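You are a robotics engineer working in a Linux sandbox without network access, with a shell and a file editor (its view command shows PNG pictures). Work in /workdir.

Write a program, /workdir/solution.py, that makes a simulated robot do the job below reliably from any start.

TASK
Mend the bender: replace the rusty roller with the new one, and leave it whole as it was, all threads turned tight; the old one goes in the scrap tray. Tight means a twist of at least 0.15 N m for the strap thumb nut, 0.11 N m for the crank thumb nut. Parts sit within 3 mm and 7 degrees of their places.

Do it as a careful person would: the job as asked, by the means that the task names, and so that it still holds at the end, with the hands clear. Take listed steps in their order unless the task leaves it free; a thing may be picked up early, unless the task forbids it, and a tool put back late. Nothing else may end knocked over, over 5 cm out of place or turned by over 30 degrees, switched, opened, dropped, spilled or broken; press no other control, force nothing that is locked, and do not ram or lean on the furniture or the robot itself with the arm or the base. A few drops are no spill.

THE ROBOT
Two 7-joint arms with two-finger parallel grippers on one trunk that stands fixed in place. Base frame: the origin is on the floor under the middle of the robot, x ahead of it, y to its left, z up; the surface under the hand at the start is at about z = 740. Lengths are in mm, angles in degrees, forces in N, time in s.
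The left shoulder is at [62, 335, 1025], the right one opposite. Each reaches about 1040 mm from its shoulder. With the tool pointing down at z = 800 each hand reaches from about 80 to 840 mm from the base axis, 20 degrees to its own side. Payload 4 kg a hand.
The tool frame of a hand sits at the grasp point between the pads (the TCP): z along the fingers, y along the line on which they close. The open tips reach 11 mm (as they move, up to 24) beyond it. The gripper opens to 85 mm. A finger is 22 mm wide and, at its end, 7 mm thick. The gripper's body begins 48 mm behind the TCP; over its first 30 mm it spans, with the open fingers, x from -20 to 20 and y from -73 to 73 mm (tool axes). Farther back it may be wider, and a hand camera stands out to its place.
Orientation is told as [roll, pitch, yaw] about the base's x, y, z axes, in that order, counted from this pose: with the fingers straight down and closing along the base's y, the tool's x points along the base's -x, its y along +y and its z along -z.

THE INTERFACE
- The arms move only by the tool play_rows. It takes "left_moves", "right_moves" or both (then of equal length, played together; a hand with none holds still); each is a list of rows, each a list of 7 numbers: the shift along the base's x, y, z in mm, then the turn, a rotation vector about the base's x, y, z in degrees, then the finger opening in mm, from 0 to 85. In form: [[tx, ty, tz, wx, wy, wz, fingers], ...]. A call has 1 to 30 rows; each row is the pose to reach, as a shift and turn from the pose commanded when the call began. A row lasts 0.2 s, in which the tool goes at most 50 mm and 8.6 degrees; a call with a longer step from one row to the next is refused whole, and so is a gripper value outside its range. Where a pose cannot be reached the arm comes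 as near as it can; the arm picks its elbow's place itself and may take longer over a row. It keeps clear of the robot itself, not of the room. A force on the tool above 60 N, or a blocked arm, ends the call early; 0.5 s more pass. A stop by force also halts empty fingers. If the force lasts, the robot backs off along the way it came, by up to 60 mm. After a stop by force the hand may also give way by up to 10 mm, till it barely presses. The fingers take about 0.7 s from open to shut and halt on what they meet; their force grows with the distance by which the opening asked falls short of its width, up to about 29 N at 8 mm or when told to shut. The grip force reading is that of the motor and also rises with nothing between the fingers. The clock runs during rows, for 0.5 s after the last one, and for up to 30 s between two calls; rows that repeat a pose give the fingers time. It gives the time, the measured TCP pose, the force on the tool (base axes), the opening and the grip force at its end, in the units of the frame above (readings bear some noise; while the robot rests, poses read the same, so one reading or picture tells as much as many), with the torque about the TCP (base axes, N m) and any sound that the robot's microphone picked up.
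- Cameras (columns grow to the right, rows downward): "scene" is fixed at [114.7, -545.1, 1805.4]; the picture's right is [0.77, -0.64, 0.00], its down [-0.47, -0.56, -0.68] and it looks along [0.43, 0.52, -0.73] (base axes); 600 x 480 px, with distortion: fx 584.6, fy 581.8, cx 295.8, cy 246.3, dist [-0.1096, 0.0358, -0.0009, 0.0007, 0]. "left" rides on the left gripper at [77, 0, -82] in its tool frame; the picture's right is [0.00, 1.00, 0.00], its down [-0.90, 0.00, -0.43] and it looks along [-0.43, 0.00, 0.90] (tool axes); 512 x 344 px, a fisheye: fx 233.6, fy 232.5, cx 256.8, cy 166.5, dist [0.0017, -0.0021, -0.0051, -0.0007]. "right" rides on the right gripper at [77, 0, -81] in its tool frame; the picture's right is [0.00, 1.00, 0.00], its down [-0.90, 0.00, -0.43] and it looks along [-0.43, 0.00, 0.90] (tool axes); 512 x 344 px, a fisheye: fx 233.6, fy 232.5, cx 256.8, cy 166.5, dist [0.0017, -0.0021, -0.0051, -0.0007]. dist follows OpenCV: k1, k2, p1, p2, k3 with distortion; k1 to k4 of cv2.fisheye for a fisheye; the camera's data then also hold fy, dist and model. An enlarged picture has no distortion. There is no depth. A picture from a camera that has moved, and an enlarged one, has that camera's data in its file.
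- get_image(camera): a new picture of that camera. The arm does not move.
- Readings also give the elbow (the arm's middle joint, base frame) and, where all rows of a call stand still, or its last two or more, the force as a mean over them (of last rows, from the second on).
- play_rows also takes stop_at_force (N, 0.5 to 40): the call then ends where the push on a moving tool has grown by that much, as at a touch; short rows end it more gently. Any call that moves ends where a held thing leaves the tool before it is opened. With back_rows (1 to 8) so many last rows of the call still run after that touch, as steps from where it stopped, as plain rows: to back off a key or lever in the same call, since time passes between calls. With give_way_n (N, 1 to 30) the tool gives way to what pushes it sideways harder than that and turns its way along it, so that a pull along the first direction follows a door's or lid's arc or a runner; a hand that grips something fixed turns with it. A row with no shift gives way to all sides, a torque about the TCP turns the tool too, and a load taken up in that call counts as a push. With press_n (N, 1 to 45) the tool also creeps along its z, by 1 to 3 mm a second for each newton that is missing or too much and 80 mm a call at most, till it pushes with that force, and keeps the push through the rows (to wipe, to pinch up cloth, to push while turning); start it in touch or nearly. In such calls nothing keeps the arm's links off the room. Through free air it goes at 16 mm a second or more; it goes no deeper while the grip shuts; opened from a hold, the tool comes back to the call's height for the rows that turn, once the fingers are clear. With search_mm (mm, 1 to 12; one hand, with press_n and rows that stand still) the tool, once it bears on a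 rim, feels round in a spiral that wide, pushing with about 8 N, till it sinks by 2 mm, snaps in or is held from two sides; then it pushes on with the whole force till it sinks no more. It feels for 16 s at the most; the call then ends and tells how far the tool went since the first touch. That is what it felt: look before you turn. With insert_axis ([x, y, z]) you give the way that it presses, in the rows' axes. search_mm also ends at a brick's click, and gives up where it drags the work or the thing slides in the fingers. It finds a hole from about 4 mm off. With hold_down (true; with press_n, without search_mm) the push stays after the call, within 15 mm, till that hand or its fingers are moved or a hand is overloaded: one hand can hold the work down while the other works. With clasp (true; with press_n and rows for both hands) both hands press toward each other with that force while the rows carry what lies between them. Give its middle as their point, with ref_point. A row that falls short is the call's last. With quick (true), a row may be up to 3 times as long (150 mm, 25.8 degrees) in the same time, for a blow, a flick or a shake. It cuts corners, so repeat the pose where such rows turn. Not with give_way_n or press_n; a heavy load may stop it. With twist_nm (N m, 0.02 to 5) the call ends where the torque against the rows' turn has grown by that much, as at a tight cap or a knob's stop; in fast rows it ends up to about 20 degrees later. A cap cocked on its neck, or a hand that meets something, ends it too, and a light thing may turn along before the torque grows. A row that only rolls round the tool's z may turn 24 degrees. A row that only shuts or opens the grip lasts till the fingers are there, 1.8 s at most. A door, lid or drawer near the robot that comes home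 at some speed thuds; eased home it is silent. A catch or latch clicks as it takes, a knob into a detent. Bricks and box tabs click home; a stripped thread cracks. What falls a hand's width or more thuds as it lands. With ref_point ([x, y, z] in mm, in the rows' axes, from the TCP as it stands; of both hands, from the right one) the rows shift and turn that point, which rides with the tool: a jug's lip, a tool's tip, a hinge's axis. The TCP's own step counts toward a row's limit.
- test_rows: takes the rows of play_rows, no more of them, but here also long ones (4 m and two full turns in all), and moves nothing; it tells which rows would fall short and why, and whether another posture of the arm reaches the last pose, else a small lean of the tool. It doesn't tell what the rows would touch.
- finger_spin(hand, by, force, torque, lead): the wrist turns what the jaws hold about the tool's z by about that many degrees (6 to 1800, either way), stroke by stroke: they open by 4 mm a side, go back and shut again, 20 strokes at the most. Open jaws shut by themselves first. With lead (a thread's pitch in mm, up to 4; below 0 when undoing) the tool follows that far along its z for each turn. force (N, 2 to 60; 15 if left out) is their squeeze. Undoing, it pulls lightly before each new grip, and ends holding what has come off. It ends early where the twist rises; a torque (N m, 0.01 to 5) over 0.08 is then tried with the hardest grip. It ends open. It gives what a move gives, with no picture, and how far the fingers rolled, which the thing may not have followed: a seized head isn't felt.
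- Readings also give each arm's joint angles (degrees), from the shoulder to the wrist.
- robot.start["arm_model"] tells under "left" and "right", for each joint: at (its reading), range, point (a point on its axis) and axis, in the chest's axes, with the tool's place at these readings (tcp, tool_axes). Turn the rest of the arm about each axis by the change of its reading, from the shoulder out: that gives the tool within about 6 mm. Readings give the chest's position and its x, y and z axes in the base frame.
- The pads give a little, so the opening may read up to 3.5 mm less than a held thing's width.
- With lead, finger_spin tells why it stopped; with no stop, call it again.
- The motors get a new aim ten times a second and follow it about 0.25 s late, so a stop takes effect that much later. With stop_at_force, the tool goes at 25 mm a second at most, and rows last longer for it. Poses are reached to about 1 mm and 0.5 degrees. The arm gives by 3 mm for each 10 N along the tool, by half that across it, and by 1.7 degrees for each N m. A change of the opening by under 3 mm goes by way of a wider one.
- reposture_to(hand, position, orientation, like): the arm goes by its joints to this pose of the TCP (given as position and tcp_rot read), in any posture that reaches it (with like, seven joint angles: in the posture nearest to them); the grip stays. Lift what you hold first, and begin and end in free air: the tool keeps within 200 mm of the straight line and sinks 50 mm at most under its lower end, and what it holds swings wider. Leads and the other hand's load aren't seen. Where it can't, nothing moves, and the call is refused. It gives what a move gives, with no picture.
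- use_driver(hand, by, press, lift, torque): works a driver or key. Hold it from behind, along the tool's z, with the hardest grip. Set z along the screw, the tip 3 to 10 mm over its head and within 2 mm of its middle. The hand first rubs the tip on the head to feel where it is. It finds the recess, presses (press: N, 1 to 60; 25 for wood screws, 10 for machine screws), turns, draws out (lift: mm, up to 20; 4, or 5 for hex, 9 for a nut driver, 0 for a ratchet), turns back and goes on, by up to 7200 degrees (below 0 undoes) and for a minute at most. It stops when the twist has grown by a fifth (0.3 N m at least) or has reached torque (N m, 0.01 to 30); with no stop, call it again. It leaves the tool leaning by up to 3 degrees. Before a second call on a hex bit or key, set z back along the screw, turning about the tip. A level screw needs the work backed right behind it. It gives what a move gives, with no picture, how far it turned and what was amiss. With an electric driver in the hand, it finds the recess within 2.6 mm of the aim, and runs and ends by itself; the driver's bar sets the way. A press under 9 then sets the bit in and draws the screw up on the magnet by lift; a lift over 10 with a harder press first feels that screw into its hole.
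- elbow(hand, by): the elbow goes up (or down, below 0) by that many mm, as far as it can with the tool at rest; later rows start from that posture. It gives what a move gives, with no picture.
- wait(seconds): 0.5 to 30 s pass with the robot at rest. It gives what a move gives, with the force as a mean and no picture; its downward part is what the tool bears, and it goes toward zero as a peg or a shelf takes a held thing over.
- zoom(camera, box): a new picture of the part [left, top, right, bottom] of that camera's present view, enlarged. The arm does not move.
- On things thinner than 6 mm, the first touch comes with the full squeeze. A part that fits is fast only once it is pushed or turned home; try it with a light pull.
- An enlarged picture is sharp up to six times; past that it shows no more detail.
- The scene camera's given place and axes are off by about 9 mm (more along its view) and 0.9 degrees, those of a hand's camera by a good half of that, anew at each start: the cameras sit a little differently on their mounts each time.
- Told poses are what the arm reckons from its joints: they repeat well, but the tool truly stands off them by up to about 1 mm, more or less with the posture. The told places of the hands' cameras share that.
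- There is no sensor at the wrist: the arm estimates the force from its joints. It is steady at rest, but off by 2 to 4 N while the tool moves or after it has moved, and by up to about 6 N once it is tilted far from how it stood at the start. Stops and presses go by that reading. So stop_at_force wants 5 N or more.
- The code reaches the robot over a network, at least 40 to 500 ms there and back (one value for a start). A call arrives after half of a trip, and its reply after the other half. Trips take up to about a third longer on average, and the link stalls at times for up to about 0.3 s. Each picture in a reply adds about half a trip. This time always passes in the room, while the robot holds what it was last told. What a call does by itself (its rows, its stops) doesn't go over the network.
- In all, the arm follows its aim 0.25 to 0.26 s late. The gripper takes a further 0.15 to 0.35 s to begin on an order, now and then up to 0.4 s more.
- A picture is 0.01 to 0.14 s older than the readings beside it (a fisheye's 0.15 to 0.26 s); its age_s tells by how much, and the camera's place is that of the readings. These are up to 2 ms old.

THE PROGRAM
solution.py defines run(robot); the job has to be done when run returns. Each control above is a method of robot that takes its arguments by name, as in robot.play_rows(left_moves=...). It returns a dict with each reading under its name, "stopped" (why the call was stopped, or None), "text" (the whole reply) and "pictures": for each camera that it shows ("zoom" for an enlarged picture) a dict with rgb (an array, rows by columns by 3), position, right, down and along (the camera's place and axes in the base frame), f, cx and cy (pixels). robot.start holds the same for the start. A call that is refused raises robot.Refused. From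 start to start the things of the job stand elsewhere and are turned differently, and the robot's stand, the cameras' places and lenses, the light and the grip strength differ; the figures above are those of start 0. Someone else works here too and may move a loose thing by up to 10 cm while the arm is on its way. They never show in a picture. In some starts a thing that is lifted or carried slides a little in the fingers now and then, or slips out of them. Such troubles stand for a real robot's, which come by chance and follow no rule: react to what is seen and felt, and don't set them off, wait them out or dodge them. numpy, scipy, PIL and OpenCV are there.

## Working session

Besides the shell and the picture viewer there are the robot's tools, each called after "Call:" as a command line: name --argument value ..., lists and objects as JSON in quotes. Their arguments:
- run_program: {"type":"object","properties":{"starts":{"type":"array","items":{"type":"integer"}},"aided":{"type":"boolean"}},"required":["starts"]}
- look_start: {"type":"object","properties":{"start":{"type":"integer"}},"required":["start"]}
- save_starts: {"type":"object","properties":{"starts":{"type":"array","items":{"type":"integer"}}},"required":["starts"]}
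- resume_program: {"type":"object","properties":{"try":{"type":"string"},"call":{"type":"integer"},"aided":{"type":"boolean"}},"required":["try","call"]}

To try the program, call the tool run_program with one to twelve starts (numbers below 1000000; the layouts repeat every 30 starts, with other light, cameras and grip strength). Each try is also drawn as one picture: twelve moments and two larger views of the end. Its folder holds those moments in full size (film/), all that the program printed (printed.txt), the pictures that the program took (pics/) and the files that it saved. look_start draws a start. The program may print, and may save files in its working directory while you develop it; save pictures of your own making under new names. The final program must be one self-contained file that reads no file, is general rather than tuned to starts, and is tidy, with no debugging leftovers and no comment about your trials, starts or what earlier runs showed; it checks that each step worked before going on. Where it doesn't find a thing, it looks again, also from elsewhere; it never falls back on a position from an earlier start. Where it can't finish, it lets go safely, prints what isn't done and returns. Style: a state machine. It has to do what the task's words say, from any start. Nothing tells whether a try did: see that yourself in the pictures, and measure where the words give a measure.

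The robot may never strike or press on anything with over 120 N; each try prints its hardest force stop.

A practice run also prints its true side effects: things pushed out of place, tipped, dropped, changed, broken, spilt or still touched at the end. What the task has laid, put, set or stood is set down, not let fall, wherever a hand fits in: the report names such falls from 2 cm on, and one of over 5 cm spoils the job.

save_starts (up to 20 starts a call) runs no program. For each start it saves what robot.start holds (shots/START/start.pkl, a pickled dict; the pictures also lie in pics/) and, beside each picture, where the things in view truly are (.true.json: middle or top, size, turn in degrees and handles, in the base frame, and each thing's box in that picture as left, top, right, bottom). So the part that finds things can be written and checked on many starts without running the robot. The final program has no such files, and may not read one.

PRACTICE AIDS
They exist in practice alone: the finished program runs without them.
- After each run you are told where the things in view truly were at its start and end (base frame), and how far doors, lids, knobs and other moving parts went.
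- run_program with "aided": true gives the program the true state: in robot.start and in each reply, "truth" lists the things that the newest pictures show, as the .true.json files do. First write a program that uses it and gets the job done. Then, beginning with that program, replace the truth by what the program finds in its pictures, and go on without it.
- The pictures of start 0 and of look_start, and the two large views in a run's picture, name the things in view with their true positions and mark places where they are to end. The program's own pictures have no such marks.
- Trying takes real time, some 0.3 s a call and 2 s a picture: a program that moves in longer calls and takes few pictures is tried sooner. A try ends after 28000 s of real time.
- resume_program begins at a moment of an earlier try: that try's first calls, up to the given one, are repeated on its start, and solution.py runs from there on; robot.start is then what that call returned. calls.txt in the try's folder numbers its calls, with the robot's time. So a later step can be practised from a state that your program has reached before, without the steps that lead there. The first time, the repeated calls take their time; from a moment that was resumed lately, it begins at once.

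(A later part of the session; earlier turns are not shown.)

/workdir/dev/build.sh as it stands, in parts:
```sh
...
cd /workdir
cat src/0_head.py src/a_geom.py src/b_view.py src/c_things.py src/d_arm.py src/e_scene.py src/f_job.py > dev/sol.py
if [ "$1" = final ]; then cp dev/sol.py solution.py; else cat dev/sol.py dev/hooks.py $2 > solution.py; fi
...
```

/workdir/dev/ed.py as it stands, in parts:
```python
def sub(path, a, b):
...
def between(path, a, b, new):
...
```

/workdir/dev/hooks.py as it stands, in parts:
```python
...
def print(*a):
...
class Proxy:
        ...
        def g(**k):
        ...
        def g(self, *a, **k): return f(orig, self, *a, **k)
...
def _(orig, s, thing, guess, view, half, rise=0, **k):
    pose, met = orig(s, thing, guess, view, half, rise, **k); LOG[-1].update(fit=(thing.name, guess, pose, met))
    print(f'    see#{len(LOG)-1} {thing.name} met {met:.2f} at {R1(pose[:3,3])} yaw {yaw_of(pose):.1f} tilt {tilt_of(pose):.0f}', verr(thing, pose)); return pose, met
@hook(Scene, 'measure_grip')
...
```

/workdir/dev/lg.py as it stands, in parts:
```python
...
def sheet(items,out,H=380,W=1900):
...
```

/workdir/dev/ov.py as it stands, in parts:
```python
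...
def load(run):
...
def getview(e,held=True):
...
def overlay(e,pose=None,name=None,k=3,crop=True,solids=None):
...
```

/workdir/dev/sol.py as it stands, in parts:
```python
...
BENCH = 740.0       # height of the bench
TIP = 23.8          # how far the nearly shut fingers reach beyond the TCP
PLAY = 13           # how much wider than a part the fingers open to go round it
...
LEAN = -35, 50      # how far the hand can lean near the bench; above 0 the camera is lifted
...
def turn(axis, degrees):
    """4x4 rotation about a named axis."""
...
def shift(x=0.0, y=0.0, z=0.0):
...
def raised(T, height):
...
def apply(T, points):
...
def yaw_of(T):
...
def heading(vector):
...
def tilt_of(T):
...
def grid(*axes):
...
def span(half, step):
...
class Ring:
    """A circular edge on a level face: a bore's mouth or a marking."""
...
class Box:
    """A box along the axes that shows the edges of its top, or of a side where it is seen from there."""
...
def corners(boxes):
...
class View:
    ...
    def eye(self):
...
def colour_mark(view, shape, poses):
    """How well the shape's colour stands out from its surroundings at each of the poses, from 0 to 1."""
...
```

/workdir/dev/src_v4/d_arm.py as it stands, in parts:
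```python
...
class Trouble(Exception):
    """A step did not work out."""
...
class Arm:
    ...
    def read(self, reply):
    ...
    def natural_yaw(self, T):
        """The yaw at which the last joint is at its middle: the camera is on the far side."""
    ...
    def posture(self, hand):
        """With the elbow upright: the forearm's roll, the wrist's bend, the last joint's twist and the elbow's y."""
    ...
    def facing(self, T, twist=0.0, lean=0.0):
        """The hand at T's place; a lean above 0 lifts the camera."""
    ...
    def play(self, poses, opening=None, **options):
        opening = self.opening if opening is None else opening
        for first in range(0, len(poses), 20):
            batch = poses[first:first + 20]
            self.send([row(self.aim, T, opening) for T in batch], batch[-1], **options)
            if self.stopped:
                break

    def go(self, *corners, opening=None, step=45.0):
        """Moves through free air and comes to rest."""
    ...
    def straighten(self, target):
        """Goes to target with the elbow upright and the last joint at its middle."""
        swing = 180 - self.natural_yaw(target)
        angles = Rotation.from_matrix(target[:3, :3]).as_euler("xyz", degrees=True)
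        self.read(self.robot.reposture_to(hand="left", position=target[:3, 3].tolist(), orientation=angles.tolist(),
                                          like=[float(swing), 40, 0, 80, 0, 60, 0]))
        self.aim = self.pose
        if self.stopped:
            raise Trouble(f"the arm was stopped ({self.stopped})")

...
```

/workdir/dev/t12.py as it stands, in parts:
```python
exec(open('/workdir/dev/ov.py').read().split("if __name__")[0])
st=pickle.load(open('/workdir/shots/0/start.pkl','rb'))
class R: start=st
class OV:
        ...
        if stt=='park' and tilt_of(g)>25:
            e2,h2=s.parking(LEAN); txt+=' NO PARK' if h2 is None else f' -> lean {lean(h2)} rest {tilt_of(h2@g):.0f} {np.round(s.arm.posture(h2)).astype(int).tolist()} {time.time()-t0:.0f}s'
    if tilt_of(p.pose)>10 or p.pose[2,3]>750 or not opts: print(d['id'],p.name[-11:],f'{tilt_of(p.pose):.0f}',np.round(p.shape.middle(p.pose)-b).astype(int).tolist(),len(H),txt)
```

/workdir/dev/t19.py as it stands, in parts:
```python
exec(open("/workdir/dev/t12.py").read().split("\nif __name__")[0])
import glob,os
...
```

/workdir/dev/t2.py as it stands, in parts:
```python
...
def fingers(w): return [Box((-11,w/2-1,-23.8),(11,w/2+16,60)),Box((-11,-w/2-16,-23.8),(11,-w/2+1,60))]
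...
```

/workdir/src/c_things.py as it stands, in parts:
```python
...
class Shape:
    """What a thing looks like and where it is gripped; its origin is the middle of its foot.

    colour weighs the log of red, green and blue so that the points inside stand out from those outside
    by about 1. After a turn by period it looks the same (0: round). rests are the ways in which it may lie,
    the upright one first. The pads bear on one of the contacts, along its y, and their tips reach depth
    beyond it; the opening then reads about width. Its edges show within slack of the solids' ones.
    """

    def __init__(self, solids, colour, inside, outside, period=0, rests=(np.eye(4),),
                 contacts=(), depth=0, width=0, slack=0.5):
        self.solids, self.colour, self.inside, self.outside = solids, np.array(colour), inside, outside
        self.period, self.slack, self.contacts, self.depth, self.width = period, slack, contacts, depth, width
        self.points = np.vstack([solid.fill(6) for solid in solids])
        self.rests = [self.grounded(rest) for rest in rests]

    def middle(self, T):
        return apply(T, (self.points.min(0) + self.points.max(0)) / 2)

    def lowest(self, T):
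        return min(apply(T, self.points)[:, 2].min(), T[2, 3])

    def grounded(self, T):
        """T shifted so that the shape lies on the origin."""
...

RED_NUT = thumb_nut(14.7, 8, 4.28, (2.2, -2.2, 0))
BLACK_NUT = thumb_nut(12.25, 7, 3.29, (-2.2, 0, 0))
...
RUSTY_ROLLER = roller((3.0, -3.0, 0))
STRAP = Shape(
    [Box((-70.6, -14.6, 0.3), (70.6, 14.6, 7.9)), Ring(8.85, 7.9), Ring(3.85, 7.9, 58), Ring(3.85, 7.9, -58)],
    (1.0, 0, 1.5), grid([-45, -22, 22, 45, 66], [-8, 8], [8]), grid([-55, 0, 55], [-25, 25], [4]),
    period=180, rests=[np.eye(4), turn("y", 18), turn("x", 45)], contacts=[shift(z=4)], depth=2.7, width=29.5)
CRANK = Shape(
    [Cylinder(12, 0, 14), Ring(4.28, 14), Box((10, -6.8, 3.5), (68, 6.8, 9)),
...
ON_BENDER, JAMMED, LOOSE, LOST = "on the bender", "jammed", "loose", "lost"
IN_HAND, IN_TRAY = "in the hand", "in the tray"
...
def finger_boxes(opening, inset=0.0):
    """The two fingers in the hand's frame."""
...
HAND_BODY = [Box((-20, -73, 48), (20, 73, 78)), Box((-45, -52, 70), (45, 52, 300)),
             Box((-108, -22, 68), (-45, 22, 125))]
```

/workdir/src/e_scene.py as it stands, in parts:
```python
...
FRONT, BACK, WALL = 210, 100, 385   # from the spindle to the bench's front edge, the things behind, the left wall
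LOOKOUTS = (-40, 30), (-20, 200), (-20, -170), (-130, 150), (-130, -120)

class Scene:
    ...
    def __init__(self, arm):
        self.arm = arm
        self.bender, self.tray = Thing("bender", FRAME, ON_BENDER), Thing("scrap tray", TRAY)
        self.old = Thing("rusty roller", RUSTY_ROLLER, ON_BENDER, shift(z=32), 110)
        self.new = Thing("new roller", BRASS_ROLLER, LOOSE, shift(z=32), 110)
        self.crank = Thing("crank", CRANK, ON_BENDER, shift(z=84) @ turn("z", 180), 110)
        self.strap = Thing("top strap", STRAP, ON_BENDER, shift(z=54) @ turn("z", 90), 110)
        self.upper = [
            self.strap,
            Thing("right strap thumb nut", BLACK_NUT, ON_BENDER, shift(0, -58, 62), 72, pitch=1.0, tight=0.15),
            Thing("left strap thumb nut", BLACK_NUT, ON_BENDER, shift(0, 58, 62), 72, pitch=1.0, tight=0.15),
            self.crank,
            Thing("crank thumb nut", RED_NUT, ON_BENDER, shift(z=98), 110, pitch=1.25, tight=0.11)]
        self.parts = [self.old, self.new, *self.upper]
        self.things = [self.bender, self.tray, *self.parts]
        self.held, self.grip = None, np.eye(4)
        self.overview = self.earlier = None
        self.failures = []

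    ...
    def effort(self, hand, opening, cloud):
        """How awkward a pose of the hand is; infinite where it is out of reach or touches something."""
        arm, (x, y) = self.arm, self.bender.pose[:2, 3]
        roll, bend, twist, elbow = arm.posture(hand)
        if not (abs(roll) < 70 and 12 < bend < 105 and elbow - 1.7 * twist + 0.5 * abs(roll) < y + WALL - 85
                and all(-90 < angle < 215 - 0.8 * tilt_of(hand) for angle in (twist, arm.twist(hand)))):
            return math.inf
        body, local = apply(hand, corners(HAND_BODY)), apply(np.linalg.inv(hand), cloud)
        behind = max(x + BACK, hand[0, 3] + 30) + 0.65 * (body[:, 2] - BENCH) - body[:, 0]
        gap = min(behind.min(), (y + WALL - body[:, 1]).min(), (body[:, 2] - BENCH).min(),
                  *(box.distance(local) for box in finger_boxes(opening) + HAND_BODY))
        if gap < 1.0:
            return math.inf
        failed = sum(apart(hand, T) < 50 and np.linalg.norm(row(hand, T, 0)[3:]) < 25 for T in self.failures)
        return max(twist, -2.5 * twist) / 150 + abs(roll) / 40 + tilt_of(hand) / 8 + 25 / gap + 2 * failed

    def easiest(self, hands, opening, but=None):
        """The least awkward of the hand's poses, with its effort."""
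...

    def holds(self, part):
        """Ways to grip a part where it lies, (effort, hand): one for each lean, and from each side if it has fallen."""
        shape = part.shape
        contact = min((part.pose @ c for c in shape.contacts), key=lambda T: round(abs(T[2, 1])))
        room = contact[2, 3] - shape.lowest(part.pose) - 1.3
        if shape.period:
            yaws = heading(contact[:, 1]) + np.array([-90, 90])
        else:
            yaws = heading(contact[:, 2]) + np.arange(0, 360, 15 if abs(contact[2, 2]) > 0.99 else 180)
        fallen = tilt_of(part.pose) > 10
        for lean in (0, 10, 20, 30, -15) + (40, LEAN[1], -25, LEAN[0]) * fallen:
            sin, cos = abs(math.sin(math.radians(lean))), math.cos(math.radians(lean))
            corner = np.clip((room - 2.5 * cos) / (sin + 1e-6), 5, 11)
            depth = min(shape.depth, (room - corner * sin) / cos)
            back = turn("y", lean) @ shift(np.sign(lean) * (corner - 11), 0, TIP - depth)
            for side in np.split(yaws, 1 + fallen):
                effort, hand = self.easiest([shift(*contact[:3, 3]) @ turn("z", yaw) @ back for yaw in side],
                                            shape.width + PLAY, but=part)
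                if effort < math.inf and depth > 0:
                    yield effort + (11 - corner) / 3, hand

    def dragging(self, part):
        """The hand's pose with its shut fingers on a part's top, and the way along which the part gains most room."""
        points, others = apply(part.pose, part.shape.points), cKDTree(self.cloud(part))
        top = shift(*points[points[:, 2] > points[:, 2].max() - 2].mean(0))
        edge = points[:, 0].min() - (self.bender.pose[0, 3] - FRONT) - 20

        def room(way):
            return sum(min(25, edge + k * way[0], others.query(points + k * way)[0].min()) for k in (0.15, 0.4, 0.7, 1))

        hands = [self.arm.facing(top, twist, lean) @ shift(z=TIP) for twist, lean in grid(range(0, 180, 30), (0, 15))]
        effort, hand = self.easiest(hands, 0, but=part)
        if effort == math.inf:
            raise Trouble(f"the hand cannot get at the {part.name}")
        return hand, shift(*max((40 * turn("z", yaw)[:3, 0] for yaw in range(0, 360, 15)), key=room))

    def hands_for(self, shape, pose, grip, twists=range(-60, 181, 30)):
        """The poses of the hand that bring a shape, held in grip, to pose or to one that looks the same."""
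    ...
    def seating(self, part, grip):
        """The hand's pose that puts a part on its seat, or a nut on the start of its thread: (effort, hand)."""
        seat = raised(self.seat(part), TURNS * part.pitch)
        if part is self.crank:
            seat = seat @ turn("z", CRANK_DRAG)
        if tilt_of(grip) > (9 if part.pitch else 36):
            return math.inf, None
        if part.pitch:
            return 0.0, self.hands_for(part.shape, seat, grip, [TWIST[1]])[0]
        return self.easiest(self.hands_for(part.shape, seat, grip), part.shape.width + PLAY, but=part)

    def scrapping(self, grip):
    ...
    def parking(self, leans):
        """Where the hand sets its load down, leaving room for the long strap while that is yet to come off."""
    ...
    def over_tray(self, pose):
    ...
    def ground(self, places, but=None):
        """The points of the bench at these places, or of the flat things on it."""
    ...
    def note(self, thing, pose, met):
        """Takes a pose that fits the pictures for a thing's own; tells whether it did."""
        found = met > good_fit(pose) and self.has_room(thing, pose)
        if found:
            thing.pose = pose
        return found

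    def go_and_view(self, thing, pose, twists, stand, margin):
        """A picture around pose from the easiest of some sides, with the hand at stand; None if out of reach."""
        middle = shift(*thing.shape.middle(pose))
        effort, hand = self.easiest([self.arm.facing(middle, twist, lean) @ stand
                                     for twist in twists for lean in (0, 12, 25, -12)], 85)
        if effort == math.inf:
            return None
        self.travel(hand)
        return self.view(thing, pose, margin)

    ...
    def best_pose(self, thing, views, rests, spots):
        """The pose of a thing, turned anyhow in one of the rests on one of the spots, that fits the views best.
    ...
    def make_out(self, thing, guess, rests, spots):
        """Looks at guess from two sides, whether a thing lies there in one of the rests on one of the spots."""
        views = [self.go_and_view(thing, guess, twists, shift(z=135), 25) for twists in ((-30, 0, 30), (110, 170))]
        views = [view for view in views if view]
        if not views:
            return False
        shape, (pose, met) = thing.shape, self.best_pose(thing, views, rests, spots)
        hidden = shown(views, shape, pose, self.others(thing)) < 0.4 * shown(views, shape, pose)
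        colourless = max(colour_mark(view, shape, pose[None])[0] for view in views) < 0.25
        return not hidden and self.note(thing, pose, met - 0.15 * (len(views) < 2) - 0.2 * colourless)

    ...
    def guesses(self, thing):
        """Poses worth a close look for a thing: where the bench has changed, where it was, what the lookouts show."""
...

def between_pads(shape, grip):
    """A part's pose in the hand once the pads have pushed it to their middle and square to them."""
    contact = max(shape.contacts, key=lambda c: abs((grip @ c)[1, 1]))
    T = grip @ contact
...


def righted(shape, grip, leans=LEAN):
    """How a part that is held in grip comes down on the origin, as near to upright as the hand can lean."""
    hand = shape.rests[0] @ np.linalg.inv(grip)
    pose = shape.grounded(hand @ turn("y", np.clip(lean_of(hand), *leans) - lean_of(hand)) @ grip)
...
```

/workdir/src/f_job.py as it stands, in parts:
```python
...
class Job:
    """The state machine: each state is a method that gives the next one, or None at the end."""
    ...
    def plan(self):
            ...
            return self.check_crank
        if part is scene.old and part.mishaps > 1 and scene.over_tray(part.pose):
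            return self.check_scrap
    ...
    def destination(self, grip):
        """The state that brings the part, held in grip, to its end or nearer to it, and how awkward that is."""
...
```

View /workdir/runs/028_start10/film.png

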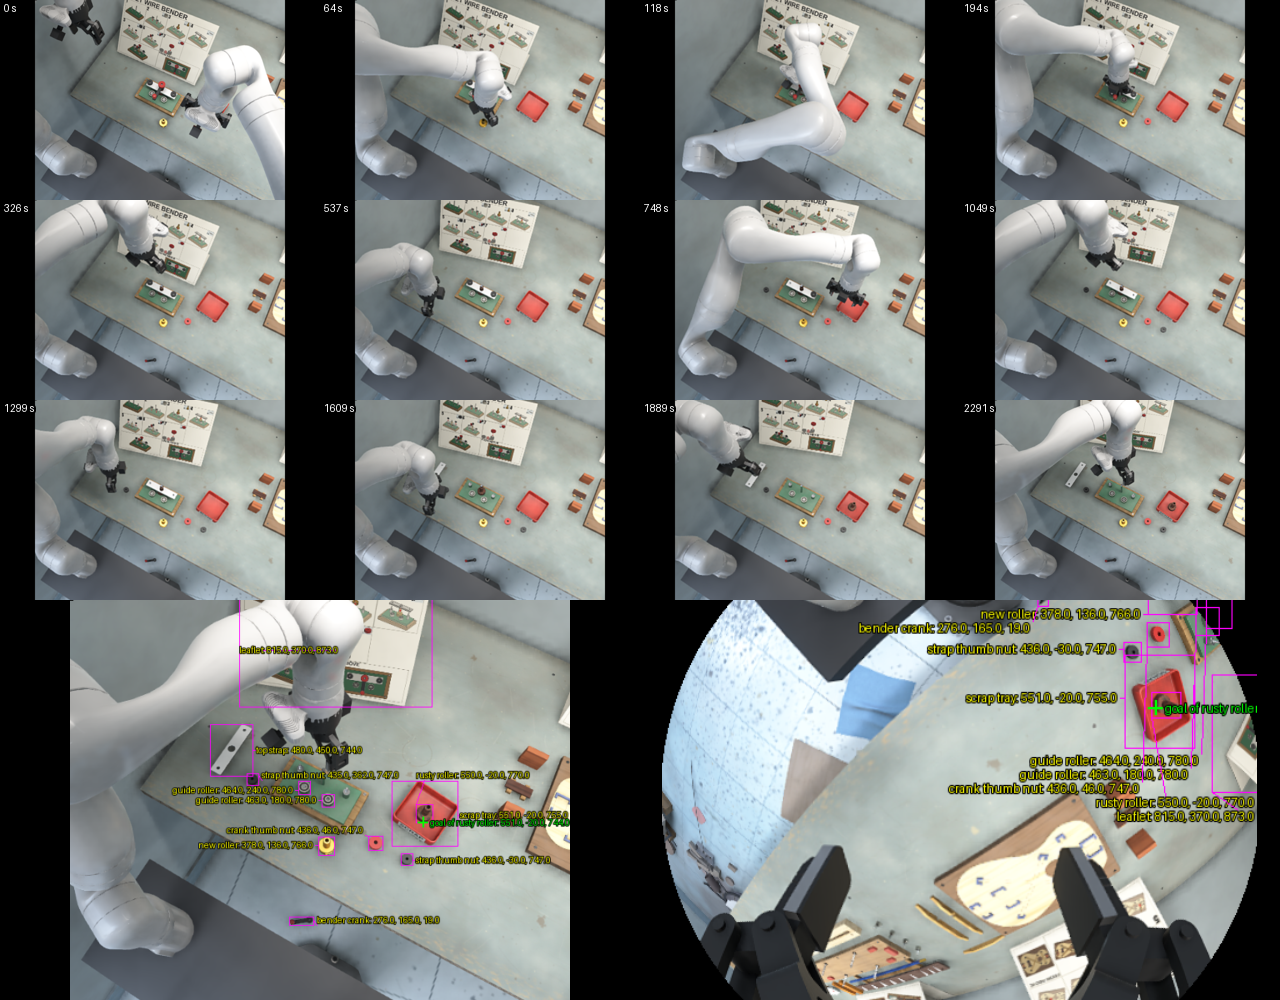

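```bash
cd /workdir && python3 - <<'EOF'
exec(open('dev/ed.py').read())
E='src/e_scene.py'; F='src/f_job.py'; C='src/c_things.py'; D='src/d_arm.py'
sub(E,"met - 0.15 * (len(views) < 2) - 0.2 * colourless","met - 0.25 * (len(views) < 2) - 0.1 * colourless")
sub(E,'''LOOKOUTS = ''','''SLOPE = 0.65                        # how far the things behind lean back for each mm of height
LOOKOUTS = ''')
sub(E,"+ 0.65 * (body[:, 2] - BENCH)","+ SLOPE * (body[:, 2] - BENCH)")
sub(E,'''    def go_and_view(self''','''    def above_back(self, hand):
        """The open hand, raised as far as it must be to clear whatever leans behind the bender."""
        x, _, z = apply(hand, corners(finger_boxes(85) + HAND_BODY)).T
        return raised(hand, max(0, *((x - self.bender.pose[0, 3] - BACK) / SLOPE + BENCH - z)))

    def go_and_view(self''')
sub(E,"self.easiest([self.arm.facing(middle, twist, lean) @ stand\n","self.easiest([self.above_back(self.arm.facing(middle, twist, lean) @ stand)\n")
between(D,'''        """Goes to target with the elbow upright''','''        if self.stopped:
            raise Trouble(f"the arm was stopped ({self.stopped})")

    def picture''','''        """Goes to target with the elbow upright and the last joint at its middle, or else as the arm stands."""
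        like = [float(180 - self.natural_yaw(target)), 40, 0, 80, 0, 60, 0]
        angles = Rotation.from_matrix(target[:3, :3]).as_euler("xyz", degrees=True)
        try:
            self.read(self.robot.reposture_to(hand="left", position=target[:3, 3].tolist(),
                                              orientation=angles.tolist(), like=like))
        except self.robot.Refused:
            self.go(target)
        self.aim = self.pose
''')
sub(C,'''period=180, rests=[np.eye(4), turn("y", 18), turn("x", 45)], contacts=[shift(z=4)], depth=2.7, width=29.5)''',
'''period=180, rests=[np.eye(4), turn("y", 18), turn("x", 45), turn("x", 90), turn("y", 12) @ turn("x", 90)],
    contacts=[shift(z=4)], depth=2.7, width=29.5)''')
sub(E,'''        room = contact[2, 3] - shape''','''        if abs(contact[2, 1]) > 0.8:
            return
        room = contact[2, 3] - shape''')
sub(F,'''        if part is scene.old and part.mishaps > 1 and scene.over_tray(part.pose):''','''        if part is scene.old and scene.over_tray(part.pose) and (part.mishaps > 1 or not any(scene.holds(part))):''')
EOF
dev/build.sh
cat > dev/t20.py <<'EOF'
exec(open("/workdir/dev/t12.py").read().split("\nif __name__")[0])
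run=sys.argv[1]; L=load(run)
import re
lines=open(f'/workdir/runs/{run}/log.txt').read().split('\n'); i=max(k for k,l in enumerate(lines) if l.startswith('DROP'))
call=int([re.match(r'\d+s c(\d+)',l)[1] for l in lines[:i] if re.match(r'\d+s c',l)][-1])
ovs=[k for k,e in enumerate(L) if e['pic'].get('model')=='fisheye']; now=[k for k in ovs if L[k]['call']>call][0]; prev=max(k for k in ovs if k<now)
e=L[now]; tr=[t for t in e['truth'] if t['name']=='top strap'][0]; print(tr['centre'],tr['yaw'],tr['tilt'])
j=Job(R); s=j.scene
for t in s.things: t.pose=e['poses'][t.name]
s.overview,s.earlier=getview(e),getview(L[prev]); p=s.strap; g=s.guesses(p)
for _ in range(3):
    t0=time.time(); T=next(g); print('guess',np.round(STRAP.middle(T)),round(yaw_of(T)),round(tilt_of(T)),f'{time.time()-t0:.0f}s')
n=0; ims=[]
for k in range(now+1,len(L)-1):
    a,b=L[k],L[k+1]
    if a['pic'].get('model')!='fisheye' and b['pic'].get('model')!='fisheye' and a['state']=='survey' and np.linalg.norm(a['hand'][:2,3]-b['hand'][:2,3])<60 and np.linalg.norm(a['hand'][:2,3]-tr['centre'][:2])<45:
        spots=s.ground(a['hand'][:2,3]+grid(span(24,2),span(24,2)),p); vs=[getview(a),getview(b)]
        T,met=s.best_pose(p,vs,STRAP.rests,spots); print(k,np.round(a['hand'][:2,3]),f'met {met:.2f}',np.round(STRAP.middle(T)-tr['centre'],1),round(heading(T[:3,0])),round(tilt_of(T)),[round(colour_mark(v,STRAP,T[None])[0],2) for v in vs]); n+=1
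        ims+=[(k,overlay(x,T,'top strap',crop=False)) for x in (a,b)]
        if n>1: break
if ims: sheet(ims,f'/workdir/dev/{sys.argv[2]}.png',330)
EOF
export OMP_NUM_THREADS=1; (python3 dev/t20.py 028_start7 a > /tmp/a0 2>&1 & python3 dev/t20.py 028_start2 b > /tmp/a1 2>&1; wait); cat /tmp/a0 /tmp/a1; python3 dev/t20.py 026_start12 c
```

```text
1734 solution.py
[576.0, 54.0, 780.0] 90.0 90
guess [594.  28. 744.] 98 0 2s
guess [592. 141. 744.] 92 0 0s
guess [636. -30. 749.] 13 63 8s
44 [593.  29.] met 0.93 [ 0.2 -1.1 -1.8] -90 91 [np.float32(0.86), np.float32(0.05)]
Traceback (most recent call last):
  File "/workdir/dev/t20.py", line 21, in <module>
    if ims: sheet(ims,f'/workdir/dev/{sys.argv[2]}.png',330)
            ~~~~~^^^^^^^^^^^^^^^^^^^^^^^^^^^^^^^^^^^^^^^^^^^
  File "/workdir/dev/lg.py", line 7, in sheet
    cv2.putText(im,tag,(4,14),0,.45,(0,0,0),3);cv2.putText(im,tag,(4,14),0,.45,(0,255,255),1); ims.append(im)
    ~~~~~~~~~~~^^^^^^^^^^^^^^^^^^^^^^^^^^^^^^^
cv2.error: OpenCV(4.12.0) :-1: error: (-5:Bad argument) in function 'putText'
> Overload resolution failed:
>  - Can't convert object to 'str' for 'text'
>  - Can't convert object to 'str' for 'text'

[576.0, 160.0, 787.0] 135.0 90
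guess [577. 161. 787.] -44 90 6s
guess [594. 124. 744.] -82 0 0s
guess [576. 161. 801.] -56 90 8s
74 [594. 124.] met 0.79 [ 7.1 -7.8 -0.5] -45 86 [np.float32(0.0), np.float32(0.0)]
86 [558. 156.] met 0.75 [-4.2 -0.4  1.5] 135 105 [np.float32(0.0), np.float32(0.98)]
Traceback (most recent call last):
  File "/workdir/dev/t20.py", line 21, in <module>
    if ims: sheet(ims,f'/workdir/dev/{sys.argv[2]}.png',330)
            ~~~~~^^^^^^^^^^^^^^^^^^^^^^^^^^^^^^^^^^^^^^^^^^^
  File "/workdir/dev/lg.py", line 7, in sheet
    cv2.putText(im,tag,(4,14),0,.45,(0,0,0),3);cv2.putText(im,tag,(4,14),0,.45,(0,255,255),1); ims.append(im)
    ~~~~~~~~~~~^^^^^^^^^^^^^^^^^^^^^^^^^^^^^^^
cv2.error: OpenCV(4.12.0) :-1: error: (-5:Bad argument) in function 'putText'
> Overload resolution failed:
>  - Can't convert object to 'str' for 'text'
>  - Can't convert object to 'str' for 'text'

[516.0, 235.0, 790.0] -50.0 114
guess [479. 285. 744.] 0 0 4s
guess [546. 160. 875.] 90 0 0s
guess [512. 265. 765.] 130 18 8s
51 [512. 265.] met 0.96 [ 2.2  0.1 -7.3] 130 101 [np.float32(0.0), np.float32(0.0)]
52 [512. 265.] met 0.94 [ 3.6  1.1 -5.6] -50 83 [np.float32(0.24), np.float32(0.0)]Traceback (most recent call last):
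  File "/workdir/dev/t20.py", line 21, in <module>
    if ims: sheet(ims,f'/workdir/dev/{sys.argv[2]}.png',330)
            ~~~~~^^^^^^^^^^^^^^^^^^^^^^^^^^^^^^^^^^^^^^^^^^^
  File "/workdir/dev/lg.py", line 7, in sheet
    cv2.putText(im,tag,(4,14),0,.45,(0,0,0),3);cv2.putText(im,tag,(4,14),0,.45,(0,255,255),1); ims.append(im)
    ~~~~~~~~~~~^^^^^^^^^^^^^^^^^^^^^^^^^^^^^^^
cv2.error: OpenCV(4.12.0) :-1: error: (-5:Bad argument) in function 'putText'
> Overload resolution failed:
>  - Can't convert object to 'str' for 'text'
>  - Can't convert object to 'str' for 'text'
```

```bash
cd /workdir && python3 - <<'EOF'
exec(open('dev/ed.py').read())
E='src/e_scene.py'; F='src/f_job.py'; C='src/c_things.py'; D='src/d_arm.py'
between(C,'''STRAP = Shape(''','''CRANK = Shape(''','''STRAP = strap(contacts=[shift(z=4)], depth=2.7, width=29.5)
STRAP_ON_EDGE = strap(contacts=[shift(x, 0, 4) @ turn("x", 90) for x in (0, -25, 25, -50, 50)], depth=1, width=8,
                      landing=turn("x", 62))
''')
sub(C,'''RED_NUT = ''','''def strap(**gripping):
    solids = [Box((-70.6, -14.6, 0.3), (70.6, 14.6, 7.9)), Ring(8.85, 7.9), Ring(3.85, 7.9, 58), Ring(3.85, 7.9, -58)]
    rests = [turn("y", slope) @ turn("x", roll) for slope, roll in ((0, 0), (18, 0), (0, 45), (0, 90), (12, 90))]
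    return Shape(solids, (1.0, 0, 1.5), grid([-45, -22, 22, 45, 66], [-8, 8], [8]), grid([-55, 0, 55], [-25, 25], [4]),
                 period=180, rests=rests, **gripping)


RED_NUT = ''')
between(C,'''    by about 1. After a turn''','''        self.points = ''','''    by about 1. After a turn by period it looks the same (0: round). rests are the ways in which it may lie,
    the upright one first; it is set down in that one, or in landing. The pads bear on one of the contacts,
    along its y, and their tips reach depth beyond it; the opening then reads about width.
    Its edges show within slack of the solids' ones.
    """

    def __init__(self, solids, colour, inside, outside, period=0, rests=(np.eye(4),), landing=None,
                 contacts=(), depth=0, width=0, slack=0.5):
        self.solids, self.colour, self.inside, self.outside = solids, np.array(colour), inside, outside
        self.period, self.slack, self.contacts, self.depth, self.width = period, slack, contacts, depth, width
''')
sub(C,'''        self.rests = [self.grounded(rest) for rest in rests]
''','''        self.rests = [self.grounded(rest) for rest in rests]
        self.landing = rests[0] if landing is None else landing
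''')
sub(E,"    hand = shape.rests[0] @ np.linalg.inv(grip)","    hand = shape.landing @ np.linalg.inv(grip)")
between(E,'''    def holds(self''','''    def dragging''','''    def holds(self, part):
        """Ways to grip a part where it lies: (effort, hand)."""
        shape, fallen = part.shape, tilt_of(part.pose) > 10
        contacts = [part.pose @ contact for contact in shape.contacts]
        contacts = [T for T in contacts if abs(T[2, 1]) < 0.5] or contacts
        leans = (0, 10, 20, 30, -15) + (40, LEAN[1], -25, LEAN[0]) * fallen
        for contact, lean in itertools.product(contacts if fallen else contacts[:1], leans):
            room = contact[2, 3] - shape.lowest(part.pose) - 1.3
            sin, cos = abs(math.sin(math.radians(lean))), math.cos(math.radians(lean))
            corner = np.clip((room - 2.5 * cos) / (sin + 1e-6), 5, 11)
            depth = min(shape.depth, (room - corner * sin) / cos)
            back = turn("y", lean) @ shift(np.sign(lean) * (corner - 11), 0, TIP - depth)
            for yaws in gripping_sides(shape, contact):
                effort, hand = self.easiest([shift(*contact[:3, 3]) @ turn("z", yaw) @ back for yaw in yaws],
                                            shape.width + PLAY, but=part)
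                if effort < math.inf and depth > 0:
                    yield effort + (11 - corner) / 3, hand

''')
sub(E,'''def between_pads(''','''def gripping_sides(shape, contact):
    """The hand's yaws for closing on a contact, in groups within which the part lies alike in the fingers."""
    if shape.period:
        return [[heading(contact[:, 1]) + side] for side in (-90, 90)]
    if abs(contact[2, 2]) > 0.99:
        return [range(0, 360, 15)]
    return [[heading(contact[:, 2]) + side] for side in (0, 180)]


def between_pads(''')
sub(E,'''        if found:
            thing.pose = pose
''','''        if found:
            thing.pose = pose
            if thing is self.strap:
                thing.shape = STRAP_ON_EDGE if abs(pose[2, 1]) > 0.85 else STRAP
''')
sub(E,'''        return self.easiest(self.hands_for(part.shape, seat, grip), part.shape.width + PLAY, but=part)
''','''        hands = [seat @ np.linalg.inv(grip)] if part.shape.period else self.hands_for(part.shape, seat, grip)
        return self.easiest(hands, part.shape.width + PLAY, but=part)
''')
EOF
dev/build.sh; grep -n "STRAP\b\|STRAP_ON" src/*.py | cut -c1-140
cat > dev/t21.py <<'EOF'
exec(open("/workdir/dev/t12.py").read().split("\nif __name__")[0])
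for run,c,yaw,slope in (('028_start7',(576,54,780),90,-12),('028_start2',(576,160,787),135,0),('026_start12',(516,235,790),-50,0)):
    e=load(run)[-1]; j=Job(R); s=j.scene; s.overview=OV()
    for t in s.things: t.pose=e['poses'][t.name]; t.where=LOOSE if t in s.upper else t.where
    s.old.where=IN_TRAY; s.old.checked=s.new.checked=True; s.new.where=ON_BENDER
    p=j.part=s.strap; T=turn('z',yaw)@turn('y',slope)@turn('x',90); p.pose=shift(*(c-STRAP.middle(T)))@T; p.shape=STRAP_ON_EDGE
    t0=time.time(); H=list(s.holds(p)); opts=[(e_+j.destination(between_pads(p.shape,np.linalg.inv(h)@p.pose))[1],h) for e_,h in H]
    if not opts: print(run,'NONE'); continue
    ef,h=min(opts,key=lambda o:o[0]); g=between_pads(p.shape,np.linalg.inv(h)@p.pose); s.held,s.grip=p,g
    e2,h2=s.parking(LEAN); print(run,len(H),round(ef),lean(h),np.round(g[:3,3]),'->',round(e2),np.round(h2[:3,3]),round(tilt_of(h2)),round(tilt_of(h2@g)),np.round(s.arm.posture(h2)),f'{time.time()-t0:.0f}s')
EOF
python3 dev/t21.py
```

```text
1748 solution.py
src/c_things.py:66:STRAP = strap(contacts=[shift(z=4)], depth=2.7, width=29.5)
src/c_things.py:67:STRAP_ON_EDGE = strap(contacts=[shift(x, 0, 4) @ turn("x", 90) for x in (0, -25, 25, -50, 50)], depth=1, width=8,
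src/e_scene.py:17:        self.strap = Thing("top strap", STRAP, ON_BENDER, shift(z=54) @ turn("z", 90), 110)
src/e_scene.py:199:            grip = shift(z=STRAP.depth - TIP) @ np.linalg.inv(STRAP.contacts[0])
src/e_scene.py:200:            effort, hand = self.bare_spot(STRAP, grip, leans, taken)
src/e_scene.py:202:                taken = np.vstack([taken, apply(hand @ grip, STRAP.points)])
src/e_scene.py:220:        flats = (self.tray, [TRAY_FLOOR]), (self.bender, FRAME_STEPS), (self.strap, STRAP.solids[:1])
src/e_scene.py:273:                thing.shape = STRAP_ON_EDGE if abs(pose[2, 1]) > 0.85 else STRAP
028_start7 41 67 0 [-24.  -4. -18.] -> 14 [521. -43. 774.] 30 62 [ 18. 100. -33. 128.] 1s
028_start2 17 67 0 [-50.   4. -23.] -> 14 [485. 265. 775.] 28 62 [-33.  51.  52. 197.] 2s
026_start12 26 66 0 [-50.  -4. -23.] -> 26 [407. 285. 775.] 28 62 [  3.  63. -86. 304.] 1s
```

```bash
cd /workdir && ls && ls dev src && wc -l src/*.py && cat dev/build.sh && cat dev/rep.sh
```

```text
dev
pics
runs
shots
solution.py
src
start0
dev:
a.png
b.png
build.sh
cal1.pkl
cal4.pkl
cal5.pkl
cal9.pkl
dropposes.pkl
drops.py
ed.py
hooks.py
lg.py
lib0.py
lib1.py
m0.png
m12.png
m18.png
m24.png
m6.png
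makes.pkl
mech.py
mont.py
o1
o2
ortho.py
ov.py
rep.sh
rep2.sh
rep3.sh
show.py
sol.py
src_v1
src_v2
src_v3
src_v4
t1.py
t10.py
t11.py
t12.py
t13.py
t14.py
t15.py
t16.py
t17.py
t18.py
t19.py
t2.py
t20.py
t21.py
t3.py
t4.py
t5.py
t6.py
t7.py
t8.py
t9.py
tab.py
vt.py
x1.py
x2.py
x3.py
x4.py
x5.py
x6.py

src:
0_head.py
a_geom.py
b_view.py
c_things.py
d_arm.py
e_scene.py
f_job.py
   31 src/0_head.py
  192 src/a_geom.py
  228 src/b_view.py
  116 src/c_things.py
  147 src/d_arm.py
  450 src/e_scene.py
  468 src/f_job.py
 1632 total
#!/bin/bash
cd /workdir
cat src/0_head.py src/a_geom.py src/b_view.py src/c_things.py src/d_arm.py src/e_scene.py src/f_job.py > dev/sol.py
if [ "$1" = final ]; then cp dev/sol.py solution.py; else cat dev/sol.py dev/hooks.py $2 > solution.py; fi
python3 -c "import ast;ast.parse(open('solution.py').read())" && wc -l solution.py
#!/bin/bash
# rep.sh RUN : short report
for d in $(ls -d /workdir/runs/$1_start* | sort -t t -k4 -n); do
  echo "== ${d##*/}: twist $(grep '^    twist' $d/log.txt | awk '{printf "%s ",$2}') | $(grep -c 'turn_crank' $d/log.txt) turns, $(grep -c spiral $d/log.txt) spirals, $(( $(grep -c '    search' $d/log.txt) - 2 )) searches, slid $(grep 'hand#' $d/log.txt | sed 's/.*slid \[\([^]]*\)\].*/\1/' | awk -F, '{m=sqrt($1*$1+$3*$3); if(m>2||$5*$5>4) printf "%.1f/%.0f° ",m,$5}')"
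  grep 'Mishap\|Trace\|Error' $d/log.txt | uniq -c | cut -c5-120 | head -${2:-6}
done
```

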